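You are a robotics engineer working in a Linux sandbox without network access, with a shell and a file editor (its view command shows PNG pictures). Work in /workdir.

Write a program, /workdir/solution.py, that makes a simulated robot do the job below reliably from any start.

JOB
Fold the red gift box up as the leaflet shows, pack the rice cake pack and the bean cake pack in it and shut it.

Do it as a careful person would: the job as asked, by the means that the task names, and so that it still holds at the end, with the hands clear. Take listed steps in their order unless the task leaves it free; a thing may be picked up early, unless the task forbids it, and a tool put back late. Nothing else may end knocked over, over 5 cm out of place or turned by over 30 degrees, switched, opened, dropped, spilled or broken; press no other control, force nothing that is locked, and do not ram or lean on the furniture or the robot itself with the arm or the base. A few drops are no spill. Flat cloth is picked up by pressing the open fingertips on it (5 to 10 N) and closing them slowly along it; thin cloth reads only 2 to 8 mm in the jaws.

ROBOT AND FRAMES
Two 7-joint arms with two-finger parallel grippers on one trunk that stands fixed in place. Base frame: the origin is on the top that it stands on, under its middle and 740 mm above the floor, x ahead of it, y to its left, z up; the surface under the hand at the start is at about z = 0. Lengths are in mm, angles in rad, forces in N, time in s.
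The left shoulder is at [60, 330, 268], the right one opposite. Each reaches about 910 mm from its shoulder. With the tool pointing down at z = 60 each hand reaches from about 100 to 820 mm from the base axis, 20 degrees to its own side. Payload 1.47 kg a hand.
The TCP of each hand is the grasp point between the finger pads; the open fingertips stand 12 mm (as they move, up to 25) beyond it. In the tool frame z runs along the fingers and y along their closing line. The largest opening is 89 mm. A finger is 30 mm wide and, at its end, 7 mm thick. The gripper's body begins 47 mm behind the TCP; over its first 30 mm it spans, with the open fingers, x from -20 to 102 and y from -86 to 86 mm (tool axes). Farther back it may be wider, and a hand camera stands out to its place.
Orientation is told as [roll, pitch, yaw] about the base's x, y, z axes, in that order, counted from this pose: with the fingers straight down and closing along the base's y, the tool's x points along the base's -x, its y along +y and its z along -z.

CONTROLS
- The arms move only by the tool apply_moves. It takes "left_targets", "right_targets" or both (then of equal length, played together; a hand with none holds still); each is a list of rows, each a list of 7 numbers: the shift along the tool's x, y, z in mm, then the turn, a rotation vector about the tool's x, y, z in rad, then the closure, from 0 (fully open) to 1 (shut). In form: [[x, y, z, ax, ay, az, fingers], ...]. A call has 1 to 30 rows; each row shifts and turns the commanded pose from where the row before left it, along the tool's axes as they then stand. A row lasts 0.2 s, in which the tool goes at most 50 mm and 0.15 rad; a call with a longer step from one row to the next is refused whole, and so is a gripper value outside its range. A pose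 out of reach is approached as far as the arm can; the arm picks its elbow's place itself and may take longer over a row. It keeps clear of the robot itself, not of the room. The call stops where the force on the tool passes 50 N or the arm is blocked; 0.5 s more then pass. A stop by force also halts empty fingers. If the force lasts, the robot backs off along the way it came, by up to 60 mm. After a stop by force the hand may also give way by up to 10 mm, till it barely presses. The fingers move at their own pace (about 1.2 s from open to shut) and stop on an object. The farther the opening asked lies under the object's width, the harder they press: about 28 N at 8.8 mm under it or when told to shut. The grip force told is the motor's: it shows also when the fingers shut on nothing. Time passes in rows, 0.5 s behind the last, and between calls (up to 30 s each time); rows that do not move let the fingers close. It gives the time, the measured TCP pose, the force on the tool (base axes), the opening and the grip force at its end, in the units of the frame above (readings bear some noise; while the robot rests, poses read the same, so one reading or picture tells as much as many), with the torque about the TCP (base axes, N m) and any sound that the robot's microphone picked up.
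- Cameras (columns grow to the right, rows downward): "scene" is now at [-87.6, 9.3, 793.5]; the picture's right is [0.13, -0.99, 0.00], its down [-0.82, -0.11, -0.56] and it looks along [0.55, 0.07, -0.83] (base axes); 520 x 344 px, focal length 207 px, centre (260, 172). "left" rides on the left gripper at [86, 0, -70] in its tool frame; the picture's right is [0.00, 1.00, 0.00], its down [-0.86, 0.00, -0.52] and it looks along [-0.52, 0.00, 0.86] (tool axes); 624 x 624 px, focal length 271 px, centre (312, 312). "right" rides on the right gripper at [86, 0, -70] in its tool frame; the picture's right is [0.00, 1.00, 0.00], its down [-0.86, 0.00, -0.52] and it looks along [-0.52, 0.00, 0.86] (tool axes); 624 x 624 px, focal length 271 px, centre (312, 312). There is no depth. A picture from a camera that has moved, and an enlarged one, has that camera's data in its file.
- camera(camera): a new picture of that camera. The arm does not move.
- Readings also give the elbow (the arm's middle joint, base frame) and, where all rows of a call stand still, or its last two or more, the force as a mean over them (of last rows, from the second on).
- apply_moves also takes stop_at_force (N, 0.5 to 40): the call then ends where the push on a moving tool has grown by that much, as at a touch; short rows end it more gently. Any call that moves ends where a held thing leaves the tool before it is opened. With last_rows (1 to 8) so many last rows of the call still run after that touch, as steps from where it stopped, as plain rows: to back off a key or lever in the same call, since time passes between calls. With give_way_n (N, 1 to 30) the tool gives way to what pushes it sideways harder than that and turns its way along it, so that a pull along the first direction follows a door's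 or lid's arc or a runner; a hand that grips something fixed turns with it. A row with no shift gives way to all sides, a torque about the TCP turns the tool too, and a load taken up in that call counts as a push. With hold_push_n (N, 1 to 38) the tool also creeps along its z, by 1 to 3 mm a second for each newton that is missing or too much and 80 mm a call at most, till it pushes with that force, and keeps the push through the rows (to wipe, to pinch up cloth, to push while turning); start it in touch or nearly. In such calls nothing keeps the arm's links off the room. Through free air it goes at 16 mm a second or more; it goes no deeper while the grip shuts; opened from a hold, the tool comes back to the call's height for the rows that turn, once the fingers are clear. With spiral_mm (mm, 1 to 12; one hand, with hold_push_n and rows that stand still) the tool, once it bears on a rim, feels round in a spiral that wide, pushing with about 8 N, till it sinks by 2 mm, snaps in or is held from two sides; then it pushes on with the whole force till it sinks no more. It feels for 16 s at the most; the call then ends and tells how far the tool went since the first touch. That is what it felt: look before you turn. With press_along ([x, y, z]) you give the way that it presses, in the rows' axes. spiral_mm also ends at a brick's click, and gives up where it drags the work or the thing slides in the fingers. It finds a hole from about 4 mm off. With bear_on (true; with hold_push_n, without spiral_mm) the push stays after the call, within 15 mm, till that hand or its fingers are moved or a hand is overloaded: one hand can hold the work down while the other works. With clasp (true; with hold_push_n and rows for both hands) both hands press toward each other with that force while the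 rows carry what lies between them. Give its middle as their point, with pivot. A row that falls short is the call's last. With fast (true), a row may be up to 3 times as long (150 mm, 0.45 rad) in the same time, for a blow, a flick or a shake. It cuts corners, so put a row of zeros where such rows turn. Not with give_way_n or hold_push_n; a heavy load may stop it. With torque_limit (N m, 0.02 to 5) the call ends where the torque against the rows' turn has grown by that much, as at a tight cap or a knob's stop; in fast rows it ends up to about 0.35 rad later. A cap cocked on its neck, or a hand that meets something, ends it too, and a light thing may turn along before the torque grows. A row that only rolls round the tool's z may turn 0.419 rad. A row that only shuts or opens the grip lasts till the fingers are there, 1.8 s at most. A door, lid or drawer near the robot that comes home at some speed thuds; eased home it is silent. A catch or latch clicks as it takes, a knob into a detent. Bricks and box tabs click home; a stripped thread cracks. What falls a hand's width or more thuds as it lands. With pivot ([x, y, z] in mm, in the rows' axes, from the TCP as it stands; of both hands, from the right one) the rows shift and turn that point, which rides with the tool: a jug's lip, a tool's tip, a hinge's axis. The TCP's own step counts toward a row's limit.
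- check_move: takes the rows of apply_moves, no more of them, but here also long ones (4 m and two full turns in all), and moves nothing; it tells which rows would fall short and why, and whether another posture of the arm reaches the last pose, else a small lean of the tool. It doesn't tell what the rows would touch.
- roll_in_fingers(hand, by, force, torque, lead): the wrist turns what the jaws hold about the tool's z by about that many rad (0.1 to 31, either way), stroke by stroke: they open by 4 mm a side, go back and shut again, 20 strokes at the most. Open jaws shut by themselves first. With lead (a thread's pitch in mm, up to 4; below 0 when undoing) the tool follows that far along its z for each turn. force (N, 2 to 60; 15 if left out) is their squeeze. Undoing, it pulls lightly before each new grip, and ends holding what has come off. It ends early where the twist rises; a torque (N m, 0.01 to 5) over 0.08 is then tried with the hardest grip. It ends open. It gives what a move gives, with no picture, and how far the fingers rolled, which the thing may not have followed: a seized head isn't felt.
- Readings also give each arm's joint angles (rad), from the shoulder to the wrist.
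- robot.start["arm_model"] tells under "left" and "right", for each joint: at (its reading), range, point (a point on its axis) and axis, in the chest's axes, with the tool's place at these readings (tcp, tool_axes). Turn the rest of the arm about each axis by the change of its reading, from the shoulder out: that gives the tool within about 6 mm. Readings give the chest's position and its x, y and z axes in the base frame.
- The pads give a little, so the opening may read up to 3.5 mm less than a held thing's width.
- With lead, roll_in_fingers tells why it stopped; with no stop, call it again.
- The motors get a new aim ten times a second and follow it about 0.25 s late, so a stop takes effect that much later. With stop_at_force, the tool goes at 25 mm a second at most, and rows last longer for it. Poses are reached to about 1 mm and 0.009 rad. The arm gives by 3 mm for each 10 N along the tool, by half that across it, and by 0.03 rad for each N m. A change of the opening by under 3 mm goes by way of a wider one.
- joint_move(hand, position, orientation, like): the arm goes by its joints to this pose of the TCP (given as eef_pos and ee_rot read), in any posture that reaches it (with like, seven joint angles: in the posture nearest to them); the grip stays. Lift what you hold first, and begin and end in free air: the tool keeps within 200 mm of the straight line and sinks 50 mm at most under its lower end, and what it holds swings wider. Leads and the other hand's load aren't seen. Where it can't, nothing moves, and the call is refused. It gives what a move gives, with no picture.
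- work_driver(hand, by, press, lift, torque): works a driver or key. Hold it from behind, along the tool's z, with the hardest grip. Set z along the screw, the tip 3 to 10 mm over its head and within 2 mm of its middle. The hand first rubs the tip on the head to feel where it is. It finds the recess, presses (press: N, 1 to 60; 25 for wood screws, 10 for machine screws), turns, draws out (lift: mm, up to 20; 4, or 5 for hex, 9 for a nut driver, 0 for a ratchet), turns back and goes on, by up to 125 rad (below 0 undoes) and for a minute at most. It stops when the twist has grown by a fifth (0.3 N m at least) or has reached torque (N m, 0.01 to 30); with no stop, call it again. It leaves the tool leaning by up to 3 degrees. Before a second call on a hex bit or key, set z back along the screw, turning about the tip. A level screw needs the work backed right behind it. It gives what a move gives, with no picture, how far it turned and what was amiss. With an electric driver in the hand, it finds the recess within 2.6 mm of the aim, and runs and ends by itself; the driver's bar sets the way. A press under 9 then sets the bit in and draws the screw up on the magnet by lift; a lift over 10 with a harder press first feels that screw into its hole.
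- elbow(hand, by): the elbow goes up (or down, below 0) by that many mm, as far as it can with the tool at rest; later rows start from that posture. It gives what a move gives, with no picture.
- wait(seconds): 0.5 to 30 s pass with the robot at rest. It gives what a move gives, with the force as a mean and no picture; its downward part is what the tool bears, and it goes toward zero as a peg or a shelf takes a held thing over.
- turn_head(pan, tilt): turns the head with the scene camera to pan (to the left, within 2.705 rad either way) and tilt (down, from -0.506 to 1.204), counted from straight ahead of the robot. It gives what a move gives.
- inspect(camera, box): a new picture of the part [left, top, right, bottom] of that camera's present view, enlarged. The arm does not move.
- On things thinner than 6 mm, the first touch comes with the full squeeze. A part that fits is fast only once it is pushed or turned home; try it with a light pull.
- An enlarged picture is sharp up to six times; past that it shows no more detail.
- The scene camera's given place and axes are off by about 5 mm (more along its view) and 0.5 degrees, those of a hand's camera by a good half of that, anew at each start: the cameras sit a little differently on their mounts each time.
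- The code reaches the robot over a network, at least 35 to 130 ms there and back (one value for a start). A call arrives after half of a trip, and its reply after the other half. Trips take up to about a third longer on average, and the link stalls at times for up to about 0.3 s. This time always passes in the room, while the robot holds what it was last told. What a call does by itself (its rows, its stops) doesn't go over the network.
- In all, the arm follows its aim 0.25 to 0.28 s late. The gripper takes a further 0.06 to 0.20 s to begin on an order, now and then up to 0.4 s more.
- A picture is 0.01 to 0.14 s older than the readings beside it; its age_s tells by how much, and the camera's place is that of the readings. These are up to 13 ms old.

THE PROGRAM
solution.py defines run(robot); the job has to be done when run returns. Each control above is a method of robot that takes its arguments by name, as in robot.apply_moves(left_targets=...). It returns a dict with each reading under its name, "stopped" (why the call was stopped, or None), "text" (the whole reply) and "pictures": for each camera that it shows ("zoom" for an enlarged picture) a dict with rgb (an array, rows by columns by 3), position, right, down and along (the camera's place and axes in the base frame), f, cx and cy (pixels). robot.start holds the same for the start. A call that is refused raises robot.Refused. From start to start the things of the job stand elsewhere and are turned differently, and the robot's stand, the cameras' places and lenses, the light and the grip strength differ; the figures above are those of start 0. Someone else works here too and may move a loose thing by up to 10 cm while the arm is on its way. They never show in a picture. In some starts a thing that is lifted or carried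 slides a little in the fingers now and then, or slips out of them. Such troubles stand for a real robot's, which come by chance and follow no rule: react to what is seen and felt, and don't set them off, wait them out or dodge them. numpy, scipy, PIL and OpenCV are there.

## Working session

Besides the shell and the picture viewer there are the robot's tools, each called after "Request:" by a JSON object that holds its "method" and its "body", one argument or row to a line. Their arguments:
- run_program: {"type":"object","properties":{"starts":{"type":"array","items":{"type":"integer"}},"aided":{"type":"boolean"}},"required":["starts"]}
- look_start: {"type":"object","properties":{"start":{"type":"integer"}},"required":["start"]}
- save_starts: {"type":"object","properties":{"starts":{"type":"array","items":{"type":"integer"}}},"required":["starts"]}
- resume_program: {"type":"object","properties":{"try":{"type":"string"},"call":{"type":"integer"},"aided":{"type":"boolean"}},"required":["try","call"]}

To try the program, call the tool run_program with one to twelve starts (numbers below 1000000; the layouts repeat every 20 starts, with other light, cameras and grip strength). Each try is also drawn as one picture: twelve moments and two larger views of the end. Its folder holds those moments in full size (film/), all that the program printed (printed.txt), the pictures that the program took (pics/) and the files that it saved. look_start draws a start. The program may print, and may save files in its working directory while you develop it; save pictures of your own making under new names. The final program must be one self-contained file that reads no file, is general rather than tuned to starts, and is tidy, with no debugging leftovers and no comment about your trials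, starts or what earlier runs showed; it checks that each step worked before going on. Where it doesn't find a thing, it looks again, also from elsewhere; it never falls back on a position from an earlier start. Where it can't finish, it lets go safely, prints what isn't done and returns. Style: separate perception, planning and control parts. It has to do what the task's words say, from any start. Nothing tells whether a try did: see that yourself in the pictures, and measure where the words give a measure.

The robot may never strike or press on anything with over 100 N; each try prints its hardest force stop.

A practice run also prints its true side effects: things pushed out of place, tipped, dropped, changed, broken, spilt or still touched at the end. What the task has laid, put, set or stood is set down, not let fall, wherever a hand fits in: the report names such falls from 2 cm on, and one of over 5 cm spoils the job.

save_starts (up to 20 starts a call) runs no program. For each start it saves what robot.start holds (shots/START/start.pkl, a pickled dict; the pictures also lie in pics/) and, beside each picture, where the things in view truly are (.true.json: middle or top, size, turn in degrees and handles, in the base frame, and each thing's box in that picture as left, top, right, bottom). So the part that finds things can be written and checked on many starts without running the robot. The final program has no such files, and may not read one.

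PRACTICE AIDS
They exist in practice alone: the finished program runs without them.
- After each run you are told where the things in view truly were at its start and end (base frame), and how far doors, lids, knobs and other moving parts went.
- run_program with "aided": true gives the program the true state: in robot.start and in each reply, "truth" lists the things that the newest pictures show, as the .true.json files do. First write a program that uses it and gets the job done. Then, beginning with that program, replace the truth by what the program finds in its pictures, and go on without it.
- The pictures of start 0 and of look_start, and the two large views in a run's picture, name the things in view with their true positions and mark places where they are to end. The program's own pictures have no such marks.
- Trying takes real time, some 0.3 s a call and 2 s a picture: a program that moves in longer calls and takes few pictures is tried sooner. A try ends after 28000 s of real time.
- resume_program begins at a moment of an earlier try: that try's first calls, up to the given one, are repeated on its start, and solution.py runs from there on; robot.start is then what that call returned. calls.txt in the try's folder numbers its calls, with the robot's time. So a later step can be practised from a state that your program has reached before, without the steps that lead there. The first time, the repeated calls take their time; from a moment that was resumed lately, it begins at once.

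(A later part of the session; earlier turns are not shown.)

```bash
cd /workdir && cat src/70_job.py
```

```text
# ======================================================================================
# The job: moves that the steps share
# ======================================================================================

CLEAR, OVER_LEAFLET = 130.0, LEAFLET_TOP[2] + 45
SWING = {"left": 35.0, "right": 0.0}
PARKED = {"left": (330, 420), "right": (300, -290)}
TRIES = 4


class Bench:
    """Both hands at the box, and what is known of it."""

    def __init__(self, arms, eyes):
        self.arms, self.eyes = arms, eyes
        self.box = self.place = self.room = self.holding = None
        self.folds = dict(FLAT)

    def look(self, *changed, keep_place=False):
        seen = self.eyes.find_box(self.box, self.folds, changed)
        if not seen:
            raise Unfinished("the box is not seen")
        self.box, self.folds = self.box if keep_place else seen[0], seen[1]

    def look_again(self, *changed):
        """Looks for the box, if need be farther round with the hands out of the way, and from above."""
        for make_way, reach in [(lambda: None, 112), (lambda: [self.park(hand) for hand in HANDS], 240),
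                                (lambda: self.stand_by("left"), 240)]:
            make_way()
            seen = self.eyes.find_box(self.box, self.folds, changed, reach)
            if seen:
                self.box, self.folds = seen
                return
        raise Unfinished("the box is not found again")

    def repeat(self, act, worked, *changed):
        """Does act(attempt) and looks at the changed panels, until it has worked."""
        trouble = "it does not stay as it should"
        for attempt in range(TRIES):
            try:
                act(attempt)
            except Unfinished as failure:
                trouble = failure
                self.back_off()
            self.look_again(*changed)
            if worked():
                return
        raise Unfinished(trouble)

    def until(self, act, worked, *changed):
        """The same, with the box brought back to its place before each attempt if it has left it."""
        def act_in_place(attempt):
            self.keep_in_place()
            act(attempt)
        self.repeat(act_in_place, worked, *changed)

    def back_off(self):
        """Sets down what is carried, lets go and lifts both hands, the one that holds the box down last."""
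        arms = self.arms
        for hand in sorted(HANDS, key=lambda hand: bool(self.holding) and self.holding[0] == hand):
            with contextlib.suppress(Unfinished):
                if arms.carrying == hand:
                    arms.carrying = None
                    if arms.grips(hand):
                        arms.lower(hand, arms.aim[hand].tip()[2])
                if arms.grips(hand) or 2 < arms.pose(hand).opening < 25:
                    arms.grip(hand, np.clip(arms.pose(hand).opening + 12, 30, WIDE))
                self.rise(hand, self.headroom(), stride=12)

    def headroom(self):
        return max(CLEAR, 35 + Shape(Frame(0, 0, 0), self.folds).points[:, 2].max())

    def rise(self, hand, height=CLEAR, **pace):
        aim = self.arms.aim[hand]
        if self.holding and self.holding[0] == hand:
            self.holding = None
        if aim.tip()[2] < height - 1:
            eased = Pose(self.arms.pose(hand).place, aim.axes, aim.opening)
            way = [eased] + [within_reach(hand, eased.moved(by * UP)) for by in steps(0, height - aim.tip()[2], 40)]
            try:
                self.arms.move(hand, *way, **pace)
            except OutOfReach:
                self.arms.swing_to(hand, way[-1], SWING[hand])

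    def hover(self, hand, pose, height=CLEAR, swing=None):
        """Goes through free air to above `pose`."""
        arms, swing = self.arms, SWING[hand] if swing is None else swing
        gate = self.room and leaflet_gate(self.room, arms.aim[hand], pose, OVER_LEAFLET)
        self.rise(hand, min(height, 200) if gate else height)
        if gate:
            arms.swing_to(hand, gate, SWING[hand])
        arms.swing_to(hand, within_reach(hand, pose.moved(max(0.0, height - pose.tip()[2]) * UP)), swing)
        if abs(arms.aim[hand].opening - pose.opening) > 1:
            arms.grip(hand, pose.opening)

    def approach(self, hand, plan, height=CLEAR, swing=None):
        """Hovers over the pose that `plan` gives for the box, and sees that the box is still there."""
        for _ in range(TRIES):
            pose = plan(self.box)
            self.hover(hand, pose, height, swing)
            self.look()
            off = np.linalg.norm(plan(self.box).place - pose.place)
            if off < 8:
                return plan(self.box)
            if off > 25:
                break
        raise Unfinished("the box has been moved")

    def wait_at(self, hand, pose, height):
        if np.linalg.norm(pose.place - self.arms.aim[hand].place) > 20:
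            self.hover(hand, pose, height)

    def stand_by(self, hand):
        self.wait_at(hand, hand_pose(self.box, (40, SIGN[hand] * 150, 200), 0), 200)

    def park(self, hand):
        self.wait_at(hand, hand_pose(Frame(*PARKED[hand], 0), OVER_LEAFLET * UP, 0), 200 if self.room else OVER_LEAFLET)

    def hold(self, hand, how):
        if self.holding == (hand, how):
            return
        self.stand_by(OTHER[hand])
        pose = self.approach(hand, lambda box: how.pose(box, hand), self.headroom(), how.swing if hand == "left" else 15)
        self.arms.move(hand, pose.moved(10 * UP))
        self.arms.move(hand, pose.moved(-3 * UP), stride=4)
        self.arms.press(hand, self.box.axes @ how.push, slack=3.5)
        self.arms.bear(hand, self.box.axes @ how.push)
        self.holding = hand, how

    def take_side(self, hand, **how):
        self.arms.move(hand, self.approach(hand, lambda box: gripping_side(box, hand, **how).opened(60), self.headroom()))
        self.arms.grip(hand, 0)
        if not self.arms.grips(hand):
            raise Unfinished("the box's side is not in the fingers")

    def let_go(self, hand):
        self.arms.grip(hand, 50)
        self.rise(hand, self.headroom())

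    def stroke(self, hand, strokes):
        for poses, pace in strokes:
            self.arms.move(hand, *poses, **pace)

    def drag(self, hand, poses, force):
        """Presses the fingertips on a thing at the first of these poses and draws it along the others."""
        self.arms.move(hand, poses[0].moved(6 * UP))
        self.arms.press(hand, -force * UP)
        deeper = self.arms.aim[hand].place - poses[0].place
        self.arms.move(hand, *[pose.moved(deeper) for pose in poses[1:]], stride=10, twist=0.08)
        self.rise(hand, 60)

    def drag_blank(self, _):
        start = self.box
        self.park("right")
        self.approach("left", lambda box: dragging_blank(box, start), 80)
        self.drag("left", [dragging_blank(box, start) for box in [self.box] + self.box.way_to(self.place)], 8)

    def slide_tray(self, _):
        tilt = self.folds["floor"]
        self.stand_by("right")
        self.take_side("left", tilt=tilt)
        self.arms.move("left", *[gripping_side(box, "left", tilt=tilt) for box in self.box.way_to(self.place)])
        self.let_go("left")
        self.box = self.place

    def keep_in_place(self, distance=30, angle=10):
        """Slides the box to its place by the left side. While that is flat, it only needs the room to fold it."""
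        def can_begin():
            return FOR_LEFT_SIDE.are_met(self.room, self.box, 200) or self.box.is_near(self.place, 20, 7)
        if self.folds["left side"] < 60:
            if not self.holding and not can_begin():
                self.repeat(self.drag_blank, can_begin)
        elif not self.box.is_near(self.place, distance, angle):
            self.repeat(self.slide_tray, lambda: self.box.is_near(self.place, 12, 4))

    def make_room(self, needs):
        self.place = needs.best_place(self.room)
        if needs.are_met(self.room, self.box, 30):
            self.keep_in_place(20, 6)
        else:
            self.keep_in_place(8, 3)

    def prise_up(self, hand, panel, camera, opening, angle):
        """Lifts a flat panel by the friction of a pad on its edge."""
        arms, out = self.arms, self.box.axes @ panel.out
        start, *slide = (at_edge(self.box, panel, camera, opening, gap, z) for gap, z in [(7, 10), (7, -0.5), (0, -0.5)])
        arms.move(hand, start)
        arms.move(hand, *slide, stride=4)
        arms.press(hand, -9.5 * out - 1.5 * UP, slack=6)
        self.box = self.box.shifted(*(arms.pose(hand).tip(out) - slide[-1].tip(out)) @ out * panel.out[:2])
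        arms.move(hand, *[arms.aim[hand].moved(panel.length * ((cos(a) - 1) * out + sin(a) * UP)) for a in [2, *steps(0, angle, 5)]])
        arms.move(hand, arms.aim[hand].moved(29 * out), stride=12)


# ======================================================================================
# The job: its steps
# ======================================================================================

class Job(Bench):
    def __init__(self, arms, eyes):
        super().__init__(arms, eyes)
        self.packed = []

    def steps(self):
        return [("finding the things", self.survey), ("folding the sides up", self.fold_sides),
                ("folding the ears in", self.fold_ears), ("rolling the front wall over", self.fold_front_wall),
                ("folding the back wall up", self.fold_back_wall), ("folding the wings and the flap in", self.fold_wings),
                ("packing the cakes", self.pack_cakes), ("shutting the lid", self.shut_lid)]

    # ---- finding the things

    def survey(self):
        for hand in HANDS:
            self.park(hand)
        self.box = blank = self.eyes.find_blank()
        self.room = self.eyes.find_room(blank)
        self.calibrate("left", [(70, 0, 75, 150), (-30, 0, 60, 110), (20, 10, -100, 150)])
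        self.room = self.eyes.find_room(blank)
        self.make_room(FOR_RIGHT_SIDE)
        self.stand_by("left")
        self.calibrate("right", [(40, -50, 0, 150), (0, -70, 90, 130), (0, -50, -75, 130)])

    def calibrate(self, hand, views):
        """Looks at the flat box from several sides, which shows how the cameras sit on their mounts."""
        for _ in range(TRIES):
            pictures = [self.eyes.close_up(Shape(self.box, FLAT).points, 20)]
            for u, v, camera, height in views:
                self.hover(hand, hand_pose(self.box, (u, v, height), camera), 100)
                pictures.append(self.eyes.take(hand))
            if self.eyes.calibrate(pictures, self.box):
                return self.look_again()
            self.stand_by(hand)
            self.look_again()
        raise Unfinished("the cameras do not agree on the box")

    # ---- folding

    def crease(self, hand, name, hold, camera, most, seconds, least):
        """Bends a panel to `most` for some seconds, so that it stays at `least` or more."""
        arms, panel = self.arms, PANELS[name]

        def bend(attempt):
            def pushing(angle):
                return pushing_panel(self.box, panel, bearing_off_stop, angle)
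            self.hold(OTHER[hand], hold)
            bearing_off_stop = off_wrist_stop(hand, self.box, panel.outside(0, panel.length), camera)
            self.approach(hand, lambda _: pushing(20), self.headroom())
            far = most + 3 * attempt * (self.folds[name] > least - 15)
            if self.folds[name] < 20:
                self.prise_up(hand, panel, bearing_off_stop, 55, 50)
            away = self.box.axes @ panel.out
            arms.move(hand, pushing(21).moved(8 * away), stride=12)
            arms.move(hand, *map(pushing, steps(11, far, 10)))
            arms.wait(seconds)
            arms.move(hand, *map(pushing, steps(far, far - 30, 15)), pushing(min(120, far - 30)).moved(0.4 * far * away + 16 * UP), stride=15)
            self.rise(hand, 100)
            self.folds[name] = least + 7
        self.until(bend, lambda: self.folds[name] >= least, name)

    def fold_sides(self):
        for hand in HANDS:
            self.make_room(FOR_RIGHT_SIDE)
            self.crease(hand, hand + " side", ON_FLOOR, camera=0, most=140, seconds=4, least=70)

    def fold_ear(self, hand, end, gap):
        name = f"{hand} {'front' if end > 0 else 'back'} ear"

        def sweep_in(attempt):
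            tight = gap - 2 * attempt * (self.folds[name] > 70)
            self.hold(OTHER[hand], ON_FLOOR)
            self.approach(hand, lambda box: ear_ways(box, hand, end, tight)[0][0], 85)
            (start, *sweep), (*back, up) = ear_ways(self.box, hand, end, tight)
            self.arms.move(hand, start)
            self.arms.move(hand, *sweep, stride=9)
            self.arms.wait(2)
            self.arms.move(hand, *back, stride=12)
            self.arms.move(hand, up)
            self.folds[name] = 89
        self.until(sweep_in, lambda: self.folds[name] >= 80, name)

    def fold_ears(self):
        for hand, needs, gap in (("right", FOR_RIGHT_SIDE, 19), ("left", FOR_LEFT_EARS, 16)):
            self.make_room(needs)
            for end in (1, -1):
                self.fold_ear(hand, end, gap)

    def raise_front_wall(self):
        """The right side is held leaning out: its ear then props the wall top, which keeps the tabs off the floor."""
        arms = self.arms
        self.stand_by("left")
        self.take_side("right", u=-30, camera=180, splay=4)
        arms.move("right", arms.aim["right"].moved(-5 * UP))
        self.approach("left", lambda box: at_edge(box, inner_wall(), 90, WIDE, 7, 0), self.headroom(), swing=0)
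        if self.folds["front wall"] < 10:
            self.prise_up("left", inner_wall(), 90, WIDE, 55)
        arms.grip("left", 0)
        self.stroke("left", raising_strokes(self.box, self.folds["inner wall"] > 50))
        self.folds.update({"front wall": 90, "wall top": 33, "inner wall": max(44, self.folds["inner wall"])})
        self.look("front wall", keep_place=True)
        if self.folds["front wall"] < 70:
            self.folds.update({"wall top": 12, "inner wall": 0} if self.folds["inner wall"] < 50 else {})
            raise Unfinished("the front wall has not come up")

    def lock_front_wall(self):
        """Presses on the wall top until the tabs click in. The left hand keeps them over their slots, but must let them slide."""
        arms = self.arms
        self.let_go("right")
        arms.grip("left", 0)
        arms.move("right", on_wall_top(self.box, 110), on_wall_top(self.box, 76))
        arms.move("right", on_wall_top(self.box, 64), stride=4)
        for opening, force in ((8, 25), (8, 31), (11, 31), (5, 31), (9.5, 35)):
            if not arms.clicked:
                arms.grip("left", opening)
                arms.press("right", self.box.axes @ vec(-1, 0, -force))
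        arms.grip("left", 30)
        arms.press("right", self.box.axes @ vec(-2, 0, -34))
        arms.wait(2)
        for hand in HANDS:
            self.rise(hand)

    def fold_front_wall(self):
        def roll(_):
            self.raise_front_wall()
            self.folds.update({"wall top": 40, "inner wall": 70})
            self.stroke("left", rolling_strokes(self.box))
            self.lock_front_wall()
            if self.arms.clicked:
                self.folds.update({"wall top": 87, "inner wall": 93, "left side": 89, "right side": 89})
        self.make_room(FOR_FRONT_WALL)
        self.arms.clicked = False
        self.until(roll, lambda: self.arms.clicked and self.folds["front wall"] > 84, "front wall")

    def fold_back_wall(self):
        """Creases the back wall by tipping the tray over it, which leaves the lid flat for the next step."""
        def tip(_):
            self.hold("right", ON_LID)
            arms.move("left", self.approach("left", lambda box: tipping_tray(box, 0, 10), self.headroom(), swing=0))
            for first in (-6, 26, 58):
                arms.move("left", *[tipping_tray(self.box, angle) for angle in steps(first, first + 32, 6)])
            arms.wait(2)
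            arms.move("left", *[tipping_tray(self.box, angle) for angle in steps(90, 45, 9)], tipping_tray(self.box, 45, 20))
            self.stand_by("left")
            self.folds["floor"] = 40
        arms = self.arms
        self.make_room(FOR_WINGS)
        self.until(tip, lambda: self.folds["floor"] > 28, "floor")

    def fold_wings(self):
        def lay_tray(_):
            self.stand_by("right")
            tilt = self.folds["floor"]
            self.approach("left", lambda box: laying_tray(box, tilt + 20), 190)
            for first, last in ((tilt + 26, 0.7 * tilt), (0.7 * tilt, 0)):
                self.arms.move("left", *[laying_tray(self.box, angle) for angle in steps(first, last, 6)])
            self.rise("left")
            self.folds.update({"floor": 0, "back wall": self.folds["back wall"] + tilt - 3})
        self.crease("left", "left wing", ON_LID, camera=0, most=163, seconds=4, least=88)
        self.crease("right", "flap", ON_LID, camera=-90, most=100, seconds=0.5, least=40)
        self.crease("right", "right wing", ON_LID, camera=0, most=163, seconds=4, least=88)
        self.until(lay_tray, lambda: self.folds["floor"] < 5, "floor", "back wall")
        self.folds["floor"] = 0.0
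        self.make_room(FOR_LID)

    # ---- packing

    def in_box(self, pack):
        return np.all(np.abs(self.box.local(pack.origin)[:2]) < (50, 70))

    def bottom(self, pack):
        """The height of what a pack at this place lies on."""
        if self.in_box(pack):
            return CARD + PACK[2] * len(self.packed)
        return BOARD_TOP if self.room.from_board(pack.origin) < 0 else 0.0

    def locate(self, name):
        """Looks for a pack on the board, on the way from there and at the box: from afar, then from above."""
        places = [self.room.board, *self.room.board.way_to(self.box, 2)]
        for hand in HANDS:
            self.park(hand)
        self.room.board = self.eyes.find_board(self.room.board) or self.room.board
        for hand, place in itertools.product((None, "left"), places):
            if hand:
                self.hover(hand, looking_at(hand, place), 190, swing=0)
            pack = self.eyes.find_pack(name, place, 170, self.bottom, hand)
            if pack:
                return pack
        raise Unfinished(f"the {name} cake pack is not found")

    def close_in(self, hand, name, pack, plan):
        """Goes to just above the pose that `plan` gives for a pack, and sees that it is still there."""
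        self.rise(hand, 190)
        self.hover(hand, plan(pack), 90, swing=0)
        self.arms.move(hand, plan(pack).moved(45 * UP))
        seen = self.eyes.find_pack(name, pack, 40, self.bottom, hand)
        seen = seen and Frame(*seen.origin[:2], pack.yaw + wrap(seen.yaw - pack.yaw, 180))
        if not seen or not seen.is_near(pack, 25, 12):
            raise Unfinished(f"the {name} cake pack has left its place")
        return seen

    def tow(self, name, pack):
        """Draws and turns a pack that lies too far away to be grasped."""
        others = [self.locate(other) for other in CAKES if other not in (name, *self.packed)]
        tow = plan_tow(pack, self.bottom(pack), self.room, others)
        if not tow:
            raise Unfinished(f"the {name} cake pack is out of reach")
        hand, pack, goal, plan = tow
        pack = self.close_in(hand, name, pack, plan)
        self.drag(hand, [plan(place) for place in [pack] + pack.way_to(goal)], 5)

    def carry_in(self, name):
        arms, pack = self.arms, self.locate(name)
        for _ in range(2):
            if not plan_grasp(pack, self.bottom(pack), self.room):
                self.tow(name, pack)
                pack = self.locate(name)
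        bottom, level = self.bottom(pack), self.bottom(self.box)
        grasp = plan_grasp(pack, bottom, self.room)
        if not grasp:
            raise Unfinished(f"the {name} cake pack is out of reach")
        hand, squeeze = grasp.hand, PACK[1] - 8
        pack = self.close_in(hand, name, facing_away(hand, pack), lambda place: grasp.pose(place, bottom, 72))
        arms.move(hand, grasp.pose(pack, bottom + 35, 72), grasp.pose(pack, bottom, 72), stride=15)
        arms.grip(hand, squeeze)
        if not arms.grips(hand):
            raise Unfinished(f"the {name} cake pack is not in the fingers")
        arms.carrying = hand
        self.rise(hand, 85, stride=15)
        self.approach(hand, lambda box: grasp.pose(grasp.place_in(box), 80, squeeze), 80)
        place = grasp.place_in(self.box)
        held = self.eyes.find_pack(name, place, 32, lambda _: 80, hand) or place
        arms.move(hand, grasp.pose(place.shifted(-place.local(held.origin)[0], 0), 72, squeeze))
        arms.lower(hand, 72 - level + 8)
        arms.carrying = None
        arms.grip(hand, PACK[1] + 10)
        self.rise(hand)

    def pack_cakes(self):
        def lies_in_box(name):
            self.park("right")
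            self.hover("left", hand_pose(self.box, (-9, 0, CLEAR), -90, 58), CLEAR)
            pack = self.eyes.find_pack(name, self.box, 48, self.bottom, "left")
            return pack and lets_lid_shut(self.box, pack)
        packs = {name: self.locate(name) for name in CAKES}
        for name in packing_order(packs, self.room):
            self.until(lambda _: self.carry_in(name), lambda: lies_in_box(name))
            self.packed.append(name)

    # ---- shutting

    def shut_lid(self):
        def shut(_):
            self.hold("left", ON_RIM)
            self.look()
            strokes = lid_strokes(self.box, min(self.folds["back wall"], 60), min(self.folds["lid"], 50))
            if self.folds["lid"] > 70 and self.folds["flap"] > 75:
                strokes = strokes[-3:]
            first = strokes[0][0][0]
            # The camera swings round where the left arm is out of its way.
            self.hover("right", Pose(self.arms.aim["right"].place, first.axes, first.opening))
            self.hover("right", first, self.headroom())
            self.stroke("right", strokes)
            self.arms.wait(3)
            for hand in ("right", "left"):
                self.stand_by(hand)
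            self.folds.update({"back wall": 89, "lid": 91, "flap": 88})
        self.until(shut, lambda: self.folds["back wall"] + self.folds["lid"] > 175 and self.folds["flap"] > 60, "back wall", "lid", "flap")
```

```bash
cd /workdir && cat src/60_control.py src/50_folds.py src/90_run.py src/dev.py build.py
```

```text
# ======================================================================================
# Control
# ======================================================================================

FINGERS_DOWN = np.diag([-1.0, 1.0, -1.0])


def rows_along(poses):
    return [[*map(float, last.axes.T @ (pose.place - last.place)),
             *map(float, Rotation.from_matrix(last.axes.T @ pose.axes).as_rotvec()), 1 - pose.opening / WIDE]
            for last, pose in zip(poses, poses[1:])]


class Arms:
    """Drives both hands through absolute poses and keeps the newest readings."""

    def __init__(self, robot):
        self.robot, self.reading = robot, robot.start
        chest = np.array(robot.start["chest position"])
        self.models = {hand: ArmModel(robot.start["arm_model"][hand], chest) for hand in HANDS}
        self.aim = {hand: self.pose(hand) for hand in HANDS}
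        self.clicked, self.carrying, self.bearing = False, None, None

    def pose(self, hand):
        axes = Rotation.from_euler("xyz", self.reading[hand + "_ee_rot"]).as_matrix() @ FINGERS_DOWN
        return Pose(self.reading[hand + "_eef_pos"], axes, np.clip(self.reading[hand + "_opening"], 0, WIDE))

    def force(self, hand):
        return np.array(self.reading[hand + "_contact_force"])

    def joints(self, hand):
        return np.array(self.reading[hand + "_joint angles"])

    def grips(self, hand):
        """Whether something keeps the fingers from closing as far as they were told."""
        return self.pose(hand).opening > self.aim[hand].opening + 1.5

    def note(self, reading):
        self.reading = reading
        self.clicked |= "click" in reading["text"]

    def take_stop(self):
        """After a stop, both hands go on from where they are."""
        self.aim = {hand: self.pose(hand).opened(self.aim[hand].opening) for hand in HANDS}

    def wait(self, seconds):
        self.note(self.robot.wait(seconds=seconds))

    def way(self, hand, poses, stride=40.0, twist=0.14):
        """The poses row by row on straight lines through these, by at most stride and twist a row."""
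        way, last = [], self.aim[hand]
        for pose in poses:
            shift = pose.place - last.place
            swing = Rotation.from_matrix(last.axes.T @ pose.axes).as_rotvec()
            count = max(1, int(np.ceil(max(np.linalg.norm(shift) / stride, np.linalg.norm(swing) / twist))))
            way += [Pose(last.place + share * shift, last.axes @ Rotation.from_rotvec(share * swing).as_matrix(),
                         pose.opening) for share in np.arange(1, count + 1) / count]
            last = pose
        return way

    def follow(self, ways, **guard):
        """Plays the ways of one or both hands together."""
        while any(ways.values()):
            count = min(30, max(map(len, ways.values())))
            rows = {hand + "_targets": rows_along([self.aim[hand]] + (way + way[-1:] * count)[:count])
                    for hand, way in ways.items() if way}
            if ways.get(self.bearing):
                self.bearing = None
            self.note(self.robot.apply_moves(**rows, **guard))
            stop = self.reading["stopped"] or ("out of reach" if "out of reach" in self.reading["text"] else "")
            row = re.search(r"in row (\d+)", stop)
            done = int(row.group(1)) if row else count
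            for hand, way in ways.items():
                self.aim[hand] = ([self.aim[hand]] + way[:done])[-1]
            ways = {hand: ways.get(hand, [])[done:] for hand in HANDS}
            if stop:
                meant = self.aim
                self.take_stop()
                if stop == "out of reach":
                    raise OutOfReach("a pose is out of reach")
                if self.carrying or "left the tool" not in stop:
                    raise Unfinished(f"a move was cut short: {stop}")
                # Card that only touched both fingers counts as held, and its going is no loss.
                self.follow({hand: self.way(hand, [meant[hand]], stride=6) for hand in HANDS if hand != self.bearing})

    def move(self, hand, *poses, **pace):
        self.follow({hand: self.way(hand, poses, **pace)})
        # The right arm arches over the leaflet, and its elbow drifts sideways as the hand tilts.
        if hand == "right" and self.models[hand].swing(self.joints(hand)) < -18:
            self.note(self.robot.elbow(hand=hand, by=150))

    def press(self, hand, push, slack=3.0):
        """Edges on until the hand pushes with about this force, and by at most `slack` across it."""
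        way = unit(push)
        for _ in range(14):
            error = push + self.force(hand)
            missing = error @ way
            across = error - missing * way
            if missing < 1.5 and np.linalg.norm(across) < slack:
                return
            ahead = np.clip(missing / 3.6, 0.8, 2.5) if missing > 1 else 0
            self.move(hand, self.aim[hand].moved(ahead * way + 0.2 * across))
        if missing > 4:
            raise Unfinished(f"the {hand} hand met nothing to press on")

    def bear(self, hand, push):
        """Has the hand keep up this push until it is moved again."""
        aim = self.aim[hand]
        self.note(self.robot.apply_moves(**{hand + "_targets": rows_along([aim] * 3)}, hold_push_n=float(np.linalg.norm(push)),
                                         press_along=(unit(push) @ aim.axes).tolist(), bear_on=True))
        self.bearing = hand

    def lower(self, hand, depth):
        """Goes down by at most `depth`, until the hand or its load touches."""
        way = self.way(hand, [self.aim[hand].moved(-depth * UP)], stride=max(4.0, depth / 29))
        self.note(self.robot.apply_moves(**{hand + "_targets": rows_along([self.aim[hand]] + way)}, stop_at_force=3))
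        self.aim[hand] = way[-1]
        if self.reading["stopped"]:
            self.take_stop()

    def grip(self, hand, opening):
        self.move(hand, self.aim[hand].opened(opening))

    def swing_to(self, hand, pose, swing):
        """Goes to a pose in free air by the joints, which also sets the elbow's place."""
        model, opening = self.models[hand], self.aim[hand].opening
        legs = model.legs(self.joints(hand), model.posture(pose, swing))
        stops = [Pose(places[7], axes, opening) for places, axes in map(model.forward, legs[:-1])]
        for angles, stop in zip(legs, stops + [pose.opened(opening)]):
            try:
                self.joint_move(hand, stop, angles)
            except self.robot.Refused:
                # On a straight line instead, feeling the way, and turning the same way round as the joints would.
                halfway = model.forward((self.joints(hand) + angles) / 2)[1]
                way = self.way(hand, [Pose((self.aim[hand].place + stop.place) / 2, halfway, opening), stop])
                self.follow({hand: way}, stop_at_force=8)

    def joint_move(self, hand, pose, angles):
        rotation = Rotation.from_matrix(pose.axes @ FINGERS_DOWN).as_euler("xyz")
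        self.note(self.robot.joint_move(hand=hand, position=pose.place.tolist(),
                                        orientation=rotation.tolist(), like=angles.tolist()))
        self.aim[hand] = pose
        if self.reading["stopped"]:
            self.take_stop()
            raise Unfinished(f"a move was cut short: {self.reading['stopped']}")
# ======================================================================================
# Planning: the folds
# ======================================================================================

class Hold:
    """Where the left hand's shut fingers hold the box down; the right hand does it in the mirror."""

    def __init__(self, point, camera, lean, push, swing):
        self.point, self.camera, self.lean, self.push, self.swing = vec(*point), camera, vec(*lean), vec(*push), swing

    def pose(self, box, hand):
        side = SIGN[hand]
        point = self.point * (1, side, 1)
        pose = hand_pose(box, point, off_wrist_stop(hand, box, point, side * self.camera), 0, self.lean * (1, side))
        return pose.moved(np.abs(pose.axes[2, :2]) @ (13, 4) * UP)


ON_FLOOR = Hold((0, 50, CARD), 75, (0, 10), push=(0, 0, -19), swing=15)
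ON_LID = Hold((-174, 18, CARD), 80, (0, 22), push=(0, 0, -21), swing=55)
ON_RIM = Hold((70.5, 48, 53), 0, (30, 10), push=(-3, 0, -20), swing=50)


def off_wrist_stop(hand, box, point, camera, margin=14.0):
    """The camera's bearing, kept from pointing at the arm's own shoulder: the wrist's range ends there."""
    off = wrap(camera + box.yaw - bearing(SHOULDERS[hand] - box.world(point)))
    return camera - off + np.copysign(max(abs(off), margin), off)


def dragging(thing, top, camera, opening, lean=0.0):
    """The open fingertips on the top of a thing, the hand leaning to its left."""
    return hand_pose(thing, (0, 0, top + 13 * sin(lean)), camera, opening, (0, lean))


def dragging_blank(box, start):
    """The left hand near the blank's middle, or farther out if the arm would have to fold too tightly at the start."""
    cramped = max(0.0, 300 - np.linalg.norm((start.origin - SHOULDERS["left"])[:2]))
    return dragging(box.shifted(min(50.0, 2 * cramped - 20), -30), CARD, -90, 84, 25)


def gripping_side(box, hand, u=0.0, camera=0.0, tilt=0.0, splay=0.0):
    """The fingers round a side of the tray, which is tipped back by `tilt`; they hold it leaning out by `splay`."""
    edge = folded_point("floor", {"floor": tilt}, (u + 0.6 * tilt, SIGN[hand] * (HALF_WIDTH + 24 * sin(splay)), WALL))
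    return hand_pose(box, edge - (36 - tilt / 5) * UP, camera, 0, (0, SIGN[hand] * splay))


def at_edge(box, panel, camera, opening, gap, z):
    """The outer finger's pad, `gap` beyond the free edge of a panel that lies flat."""
    tip = panel.hinge * (1, 1, 0) + (panel.length + gap) * panel.out + z * UP
    return hand_pose(box, tip, camera, opening, 5 * panel.out, panel.out)


def pushing_panel(box, panel, camera, angle):
    """The outer finger's pad against a panel that is folded by `angle`."""
    depth, opening, lean = (np.interp(angle, (20, 60, 120, 170), values)
                            for values in ((17, 11, 11, 11), (55, 55, 27, 27), (5, 5, 20, 28)))
    tip = panel.outside(angle, panel.length) - depth * UP if angle < 90 else panel.outside(angle, panel.length - depth)
    return hand_pose(box, tip, camera, opening, lean * panel.out, panel.out)


def ear_ways(box, hand, end, gap):
    """The way that sweeps an ear in and pinches it to `gap` from its side, and the way out again.

    end: 1 for the front ear, -1 for the back ear. The ear is pushed low, or its side would give instead.
    """
    side = SIGN[hand]

    def at(beyond, inside, opening=0.0, z=18.0, lean=12.0):
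        tip = (end * (EAR_HINGE + beyond + 15), side * (HALF_WIDTH - inside), z)
        off_shoulder = 20 * np.clip(beyond / 40, 0, 1) if (hand, end) == ("left", -1) else 0
        return hand_pose(box, tip, 0, opening, (off_shoulder, side * lean), pad=-side * V)
    return ([at(40, -32), at(40, 12), at(27, 31), at(10, 40), at(10, 41, 25), at(10, 42, 50), at(8, 42, 50),
             at(-28, 38, 46), at(-40, 29, 36, lean=8), at(-40, 24, 26, lean=3), at(-40, gap, gap + 2, lean=3)],
            [at(-38, 29, 36, lean=8), at(-28, 38, 46), at(14, 42, 50), at(14, 30, 50, z=95)])


def inner_wall(wall=0.0, v=-10.0):
    """The inner wall and the wall top as one panel, at the end of a front wall that is folded by `wall`."""
    panel = Panel("front wall", (129, v), (1, 0), [(189.8, 0)])
    panel.hinge = folded_point("front wall", {"front wall": wall}, panel.hinge)
    return panel


def across_corner(box, corner, slant, opening, lean):
    """The fingers turned by `slant` from the front wall. corner: that of the inner pad which is nearest to it."""
    across = heading(slant)
    return hand_pose(box, corner + 15 * heading(slant + 90), slant + 90, opening, lean * across, pad=-across)


def raising_strokes(box, is_rolled):
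    """The poses and the pace of each stroke that raises the front wall: by its far edge, unless that is rolled in."""
    def pushing(wall, bend):
        panel, angle = inner_wall(wall, 42 * wall / 90), wall + bend
        tip = panel.outside(angle, WALL) - 12 * UP if angle < 90 else panel.outside(angle, WALL - 12)
        return across_corner(box, tip + 24 * U, 45, 82 * wall / 90, 22)

    def behind(wall, above=0):
        return across_corner(box, (25 + WALL * cos(wall), 24, 19 + WALL * sin(wall) + above), 45, 82, 22)
    if is_rolled:
        return [([behind(38, 70)], {}), ([behind(38), *map(behind, steps(38, 90, 7.5))], {"stride": 12})]
    return [([pushing(0, 15).moved(100 * UP), pushing(0, 15).moved(box.axes @ (6 * U))], {"stride": 20}),
            ([pushing(0, bend) for bend in steps(15, 50, 7)], {}),
            ([pushing(wall, 50) for wall in steps(0, 90, 7.5)], {}),
            ([across_corner(box, corner, 45, 82, 22) for corner in [(28, 43, 96), (25, 42, 82)]], {"stride": 8})]


def rolling_strokes(box):
    """The poses and the pace of each stroke that rolls the inner wall over the ears and pinches it to them.

    The fingers first stand across the left corner, so that the outer one keeps the left side upright.
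    They end near the free edge, where they have the leverage for tabs that scrape.
    """
    def pinching(angle, radius, slant=0.0, lean=0.0):
        corner = vec(60, 36, 66) + radius * vec(cos(angle), 0, sin(angle))
        to_corner = vec(HALF_LENGTH + CARD / 2, 87.5, 0) - corner
        span = min(to_corner @ heading(slant), (to_corner[0] + 30 * sin(slant)) / cos(slant)) - 0.5
        return across_corner(box, corner, slant, span / cos(lean), lean)
    return [
        *[([pinching(angle, radius, 45, lean)], {"stride": 8, "twist": 0.07})
          for angle, radius, lean in [(160, 40.5, 22), (177, 38.5, 18), (192, 38, 12), (203, 37.5, 6), (211, 37, 0)]],
        ([pinching(211, 36, slant) for slant in (37, 29, 21, 14, 7, 0)], {}),
        *[([pinching(angle, radius)], {"stride": 4})
          for angle, radius in [(205, 45), (203, 53), (215, 51.5), (228, 50), (240, 48.5), (250, 47), (259, 45), (267, 43)]],
    ]


def on_wall_top(box, z):
    return hand_pose(box, (56, -68, z), 180, 0, (0, -8))


def tipping_tray(box, angle, gap=0.0):
    """The shut fingers against the front wall of the tray, tipped back by `angle`."""
    pose = hand_pose(box, folded_point("floor", {"floor": angle}, (HALF_LENGTH + 8.5 + gap, 30, 44)), 90, 0, (25, 5))
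    return pose.moved(4 * pose.axes[:, 2])


def laying_tray(box, angle):
    """The shut fingers on the left side's top edge of the tray, tipped back by `angle`."""
    return hand_pose(box, folded_point("floor", {"floor": angle}, (30, HALF_WIDTH, 64)), 90)


LID_GUIDES = [(48, 40), (50, 80), (52, 104), (55, 119), (63, 119), (68, 115), (73, 110)]


def on_lid(wall, lid, along):
    return folded_point("lid", {"back wall": wall, "lid": lid}, (PANELS["lid"].hinge[0] - along, -32, 0))


def straddling_lid(box, lid, flap):
    """One finger on the lid and the other on the flap, when they are folded by these angles."""
    folds = {"back wall": 90, "lid": lid, "flap": flap}
    rear = on_lid(90, lid, 66)
    chord = folded_point("flap", folds, (PANELS["flap"].hinge[0] - 33, -32, 0)) - rear
    return hand_pose(box, rear, 90, np.linalg.norm(chord), (-bearing(chord[::2]), 0), pad=-U)


def pushing_lid(box, wall, lid, along, lean, camera):
    """The shut fingers behind the lid: with their tips on it, or with their side on its edge while it leans back."""
    if wall + lid + lean > 95:
        point, normal = on_lid(wall, lid, along), -vec(sin(wall + lid), 0, cos(wall + lid))
    else:
        point = on_lid(wall, lid, PANELS["lid"].length) + 18 * vec(sin(lean), 0, -cos(lean))
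        normal = -vec(cos(lean), 0, sin(lean))
    return touch_pose(box, point, normal, camera, (-lean, 0))


def lid_strokes(box, wall, lid):
    """The poses and the pace of each stroke that shuts the box, whose back wall and lid stand at these angles.

    The shut fingers push the lid over from behind, near its crease if that is bent already. Then they
    open: one goes on pushing the lid, the other bends the flap in behind the front wall.
    """
    if lid < 20:
        raising = [(wall - 13, 0, 100, 15), (max(wall, 45), 0, 100, 15), (70, 2, 100, 15), (88, 6, 100, 20)]
    else:
        raising = [(wall - 13, lid, 20, 20), (70, lid, 20, 20), (90, lid, 20, 20), (90, lid, 60, 25)]
    keys = [(*key, 180) for key in raising] + [(90, max(lid, 30), 100, 30, 150), (90, 50, 102, 40, 90)]
    pushes = [pushing_lid(box, *key) for key in between(keys)]
    return [
        ([pushes[0].moved(box.axes @ (-15 * U))], {}),
        *[(pushes[first:first + 4], {}) for first in range(0, len(pushes), 4)],
        ([pushes[-1].opened(78)], {}),
        ([straddling_lid(box, *key) for key in between(LID_GUIDES)], {}),
        ([straddling_lid(box, *key) for key in [(74, 80), (75, 40), (77, 0)]], {"stride": 6}),
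        *[([straddling_lid(box, angle, -15)], {"stride": 4}) for angle in (82, 87, 91)],
    ]
def run(robot):
    job = Job(Arms(robot), Eyes(robot))
    steps_left = job.steps()
    try:
        while steps_left:
            steps_left[0][1]()
            del steps_left[0]
        print("The box is folded, packed and shut.")
    except (Unfinished, robot.Refused) as failure:
        with contextlib.suppress(robot.Refused):
            job.back_off()
        print(f"Stopped, as {failure}. Not done: {', '.join(name for name, _ in steps_left)}.")

# ---------------- dev harness
import pickle
np.set_printoptions(suppress=True,linewidth=200,precision=1)
NM={'left side':'sR','right side':'sL','left front ear':'feR','right front ear':'feL','left back ear':'beR','right back ear':'beL','front wall':'fw','wall top':'wt','inner wall':'iw','back wall':'bw','lid':'lid','left lid wing':'wR','right lid wing':'wL','lid flap':'fl'}
class Spy:
    def __init__(s,robot):
        s.r=robot; s.n=0; s.T={}; s.last={}; s.Refused=robot.Refused; s.log=open('log.txt','w'); s.pics=[]
        s.start=robot.start; s.take(robot.start)
        if 'arm_model' not in s.start or 'left_eef_pos' not in s.start:
            s.start=dict(s.wait(seconds=.5)); s.start['arm_model']=ARM_MODEL
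    def take(s,r):
        for t in r.get('truth') or []: s.T[t['name']]=t
    def state(s):
        d={NM[n[13:]]:int(round(t['now'])) for n,t in s.T.items() if n[13:] in NM}
        b=s.T.get('red gift box')
        if b: d['box']='%d,%d,%d,y%d,t%d'%(*b['centre'],b['yaw']-90,b['tilt'])
        for n in('rice','bean','leaflet','bamboo board'):
            b=s.T.get(n+' cake pack') or s.T.get(n)
            if b: d[n]='%d,%d,%d,y%d,t%d'%(*b['centre'],b['yaw'],b['tilt'])
        return d
    def arm(s,r,h):
        m=ArmModel(ARM_MODEL[h],vec(0,0,268)); a=np.array(r[h+'_joint angles']); o='e%d'%m.swing(a); l=s.T.get('leaflet')
        if l and h=='right':
            P=m.forward(a)[0]; pts=np.concatenate([np.linspace(P[i],P[j],20) for i,j in((0,3),(3,5),(5,6),(6,7))])
            q=Frame(*l['centre'][:2],l['yaw']).local(pts)-[0,52,265]; q[:,0]=np.maximum(abs(q[:,0])-210,0); c=np.linalg.norm(q,axis=1)
            o+=' c%d%s'%(c.min(),'ufww'[c.argmin()//20])
        return o
    def say(s,*a): print(*a,file=s.log,flush=True)
    def __getattr__(s,name):
        def f(**kw):
            import sys
            try: r=getattr(s.r,name)(**kw)
            except s.Refused as e: s.say('REFUSED',name,e,kw.get('position')); raise
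            s.n+=1; s.take(r)
            fr=sys._getframe(1); st=[]
            while fr and fr.f_code.co_name!='run':
                st.append(fr.f_code.co_name); fr=fr.f_back
            st=[x for x in st if x not in('move','follow','wait','grip','swing_to','<listcomp>')]
            h=kw.get('hand') or ('left' if 'left_targets' in kw else 'right' if 'right_targets' in kw else s.__dict__.get('h','left')); s.h=h
            d=s.state(); ch=' '.join(f'{k}={v}' for k,v in d.items() if s.last.get(k,0)!=v); s.last=d
            if 'time' in r:
                ex=[l[:230] for l in r['text'].split('\n') if not l.startswith(('time','left_','right_','chest','head','left joints','right joints'))]
                s.say(s.n,'%.0f'%r['time'],st[0] if st else '',h[0].upper(),'%d,%d,%d'%tuple(np.round(r[h+'_eef_pos'])),'w%.0f'%r[h+'_opening'],'F%d,%d,%d'%tuple(np.round(r[h+'_contact_force'])),'o%d'%r[OTHER[h]+'_contact_force'][2],s.arm(r,h),ch,*ex)
            else:
                ch and s.say(s.n,name,kw.get('camera'),ch)
                for p in r['pictures'].values():
                    q=dict(p); q['rgb']=cv2.imencode('.jpg',p['rgb'],[1,97,cv2.IMWRITE_JPEG_SAMPLING_FACTOR,cv2.IMWRITE_JPEG_SAMPLING_FACTOR_444])[1]
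                    with open('pics.pkl','ab') as o: pickle.dump(dict(n=s.n,cam=kw.get('camera'),pic=q,truth=dict(s.T),meta=s.__dict__.get('meta'),stack=st,reading=s.__dict__.get('rd')),o)
            if 'time' in r: s.rd={k:v for k,v in r.items() if k not in('pictures','truth','text')}
            return r
        return f
TN={n:'red gift box '+(n.replace('left','#').replace('right','left').replace('#','right').replace('wing','lid wing').replace('flap','lid flap')) for n in PANELS if n!='floor'}
def true_box(T):
    b=T['red gift box']; f={n:T[t]['now'] if t in T else 0. for n,t in TN.items()}; f['floor']=float(b['tilt']); f['back wall']-=b['tilt']
    yaw=wrap(b['yaw']-90); c=np.array(b['centre'])+(64-64*cos(b['tilt']))*heading(yaw)
    return Frame(c[0],c[1],yaw),f
class DevEyes(Eyes):
    def find_box(s,box,folds,changed=(),reach=112):
        s.robot.meta=dict(box=(*box.origin[:2],box.yaw),folds=dict(folds),changed=changed,errors=dict(s.errors),unsure=dict(s.unsure))
        r=Eyes.find_box(s,box,folds,changed,reach); o='LOOK '
        if r and 'red gift box' in s.robot.T:
            tb,tf=true_box(s.robot.T); o+='err %.1f,%.1f,%.1f '%(*tb.local(r[0].origin)[:2],wrap(r[0].yaw-tb.yaw))+' '.join('%s %.0f/%.0f'%(n,r[1][n],tf[n]) for n in changed)
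        elif r: o+='%.1f,%.1f,%.1f '%(*r[0].origin[:2],r[0].yaw)+' '.join('%s %.0f'%(n,r[1][n]) for n in changed)
        s.robot.say(o,'share %.2f'%LAST[0],'' if r else 'NOT SEEN'); return r
    def find_pack(s,name,near,reach,bottom,hand=None):
        s.robot.meta=dict(name=name,near=(*near.origin[:2],near.yaw),reach=reach,bottom=bottom(near),errors=dict(s.errors))
        r=Eyes.find_pack(s,name,near,reach,bottom,hand); t=s.robot.T.get(name+' cake pack')
        s.robot.say('PACK',name,hand,'NOT SEEN' if not r else 'err %.0f,%.0f,%.0f'%(*(r.origin[:2]-t['centre'][:2]),wrap(r.yaw-t['yaw'],180)) if t else '%.0f,%.0f,%.0f'%(*r.origin[:2],r.yaw),'sure %.2f'%LAST[0]); return r
    def calibrate(s,pictures,box):
        r=Eyes.calibrate(s,pictures,box); s.robot.say('CALIB',r,np.round(100*np.array(LAST[:len(pictures)])),*s.errors.values()); return r
LAST=[0]
def _keep(f,k):
    def g(*a): r=f(*a); LAST.insert(0,k(r)); return r
    return g
share_seen=_keep(share_seen,lambda r:r); see_pack=_keep(see_pack,lambda r:r[1])
def run(robot):
    spy=Spy(robot); arms=Arms(spy); eyes=DevEyes(spy); job=Job(arms,eyes); notes=[]
    def note(e,*a): Exception.__init__(e,*a); notes.append('%d:%s'%(spy.n,str(e)[-60:])); spy.say('TROUBLE',e)
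    Unfinished.__init__=note
    def steps(first=0,last=8):
        for i,(n,f) in list(enumerate(job.steps()))[first:last]:
            spy.say('STEP',i,spy.n,n)
            if job.box: print(i,spy.n,repr(dump(job)),file=open('states.txt','a'),flush=True)
            f()
    try:
        body(spy,arms,eyes,job,steps); print('DONE',end=' ')
    except (Unfinished,robot.Refused) as e:
        print('FAILED',end=' '); spy.say('FAILED',e); job.back_off()
    print(spy.n,*notes[:4])
def dump(job):
    F=lambda f:[float(x) for x in(*f.origin[:2],f.yaw)]
    return dict(box=F(job.box),place=F(job.place),room=[F(f) for f in(job.room.leaflet,job.room.board,job.room.edge)],folds={k:float(v) for k,v in job.folds.items()},errors={k:v.tolist() for k,v in job.eyes.errors.items()},
      aim={h:(p.place.tolist(),p.axes.tolist(),p.opening) for h,p in job.arms.aim.items()},holding=job.holding and (job.holding[0],[ON_FLOOR,ON_LID,ON_RIM].index(job.holding[1])),packed=list(job.packed))
def load(job,d):
    job.box=Frame(*d['box']); job.place=Frame(*d.get('place',d['box'])); job.room=Room(*[Frame(*f) for f in d['room']]); job.folds=d['folds']; job.eyes.errors={k:np.array(v) for k,v in d['errors'].items()}; job.eyes.unsure=dict.fromkeys(CAMERAS,.1)
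    job.arms.aim={h:Pose(p,np.array(a),o) for h,(p,a,o) in d['aim'].items()}; job.holding=d['holding'] and (d['holding'][0],[ON_FLOOR,ON_LID,ON_RIM][d['holding'][1]]); job.packed=d['packed']; job.eyes.scene=job.eyes.take('scene')
#!/usr/bin/env python3
"""build.py            -> final;  build.py "body" [run step] -> dev (state of that run's step loaded first; prints call number to resume at)"""
import sys,glob,pickle,textwrap
s=''.join(open(f).read().strip('\n')+'\n\n\n' for f in sorted(glob.glob('/workdir/src/[0-8]*.py')))
if len(sys.argv)>1:
    s+=open('/workdir/src/dev.py').read()+'ARM_MODEL='+repr(pickle.load(open('/workdir/shots/0/start.pkl','rb'))['arm_model'])+'\n'
    body=textwrap.dedent(sys.argv[1]).strip('\n')
    if len(sys.argv)>2:
        L=[]
        for r in sys.argv[2].split(','):
            l=[l.split(' ',2) for l in open(glob.glob(f'/workdir/runs/{r}')[0]+'/states.txt') if l.startswith(sys.argv[3]+' ')][0]
            L.append(l[2].strip()); print(r,'resume at call',l[1])
        body='load(job,min([%s],key=lambda d:sum(np.linalg.norm(arms.pose(h).place-d["aim"][h][0]) for h in HANDS)))\n'%','.join(L)+body
    s+='def body(spy,arms,eyes,job,steps):\n'+textwrap.indent(body,'    ')+'\n'
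else: s+=open('/workdir/src/90_run.py').read()
compile(s,'solution.py','exec')
open('/workdir/solution.py','w').write(s)
```

```bash
cd /workdir && ./build.py "steps()" && python3 -c "import solution" && wc solution.py
```

```text
 1855 10548 95140 solution.py
```

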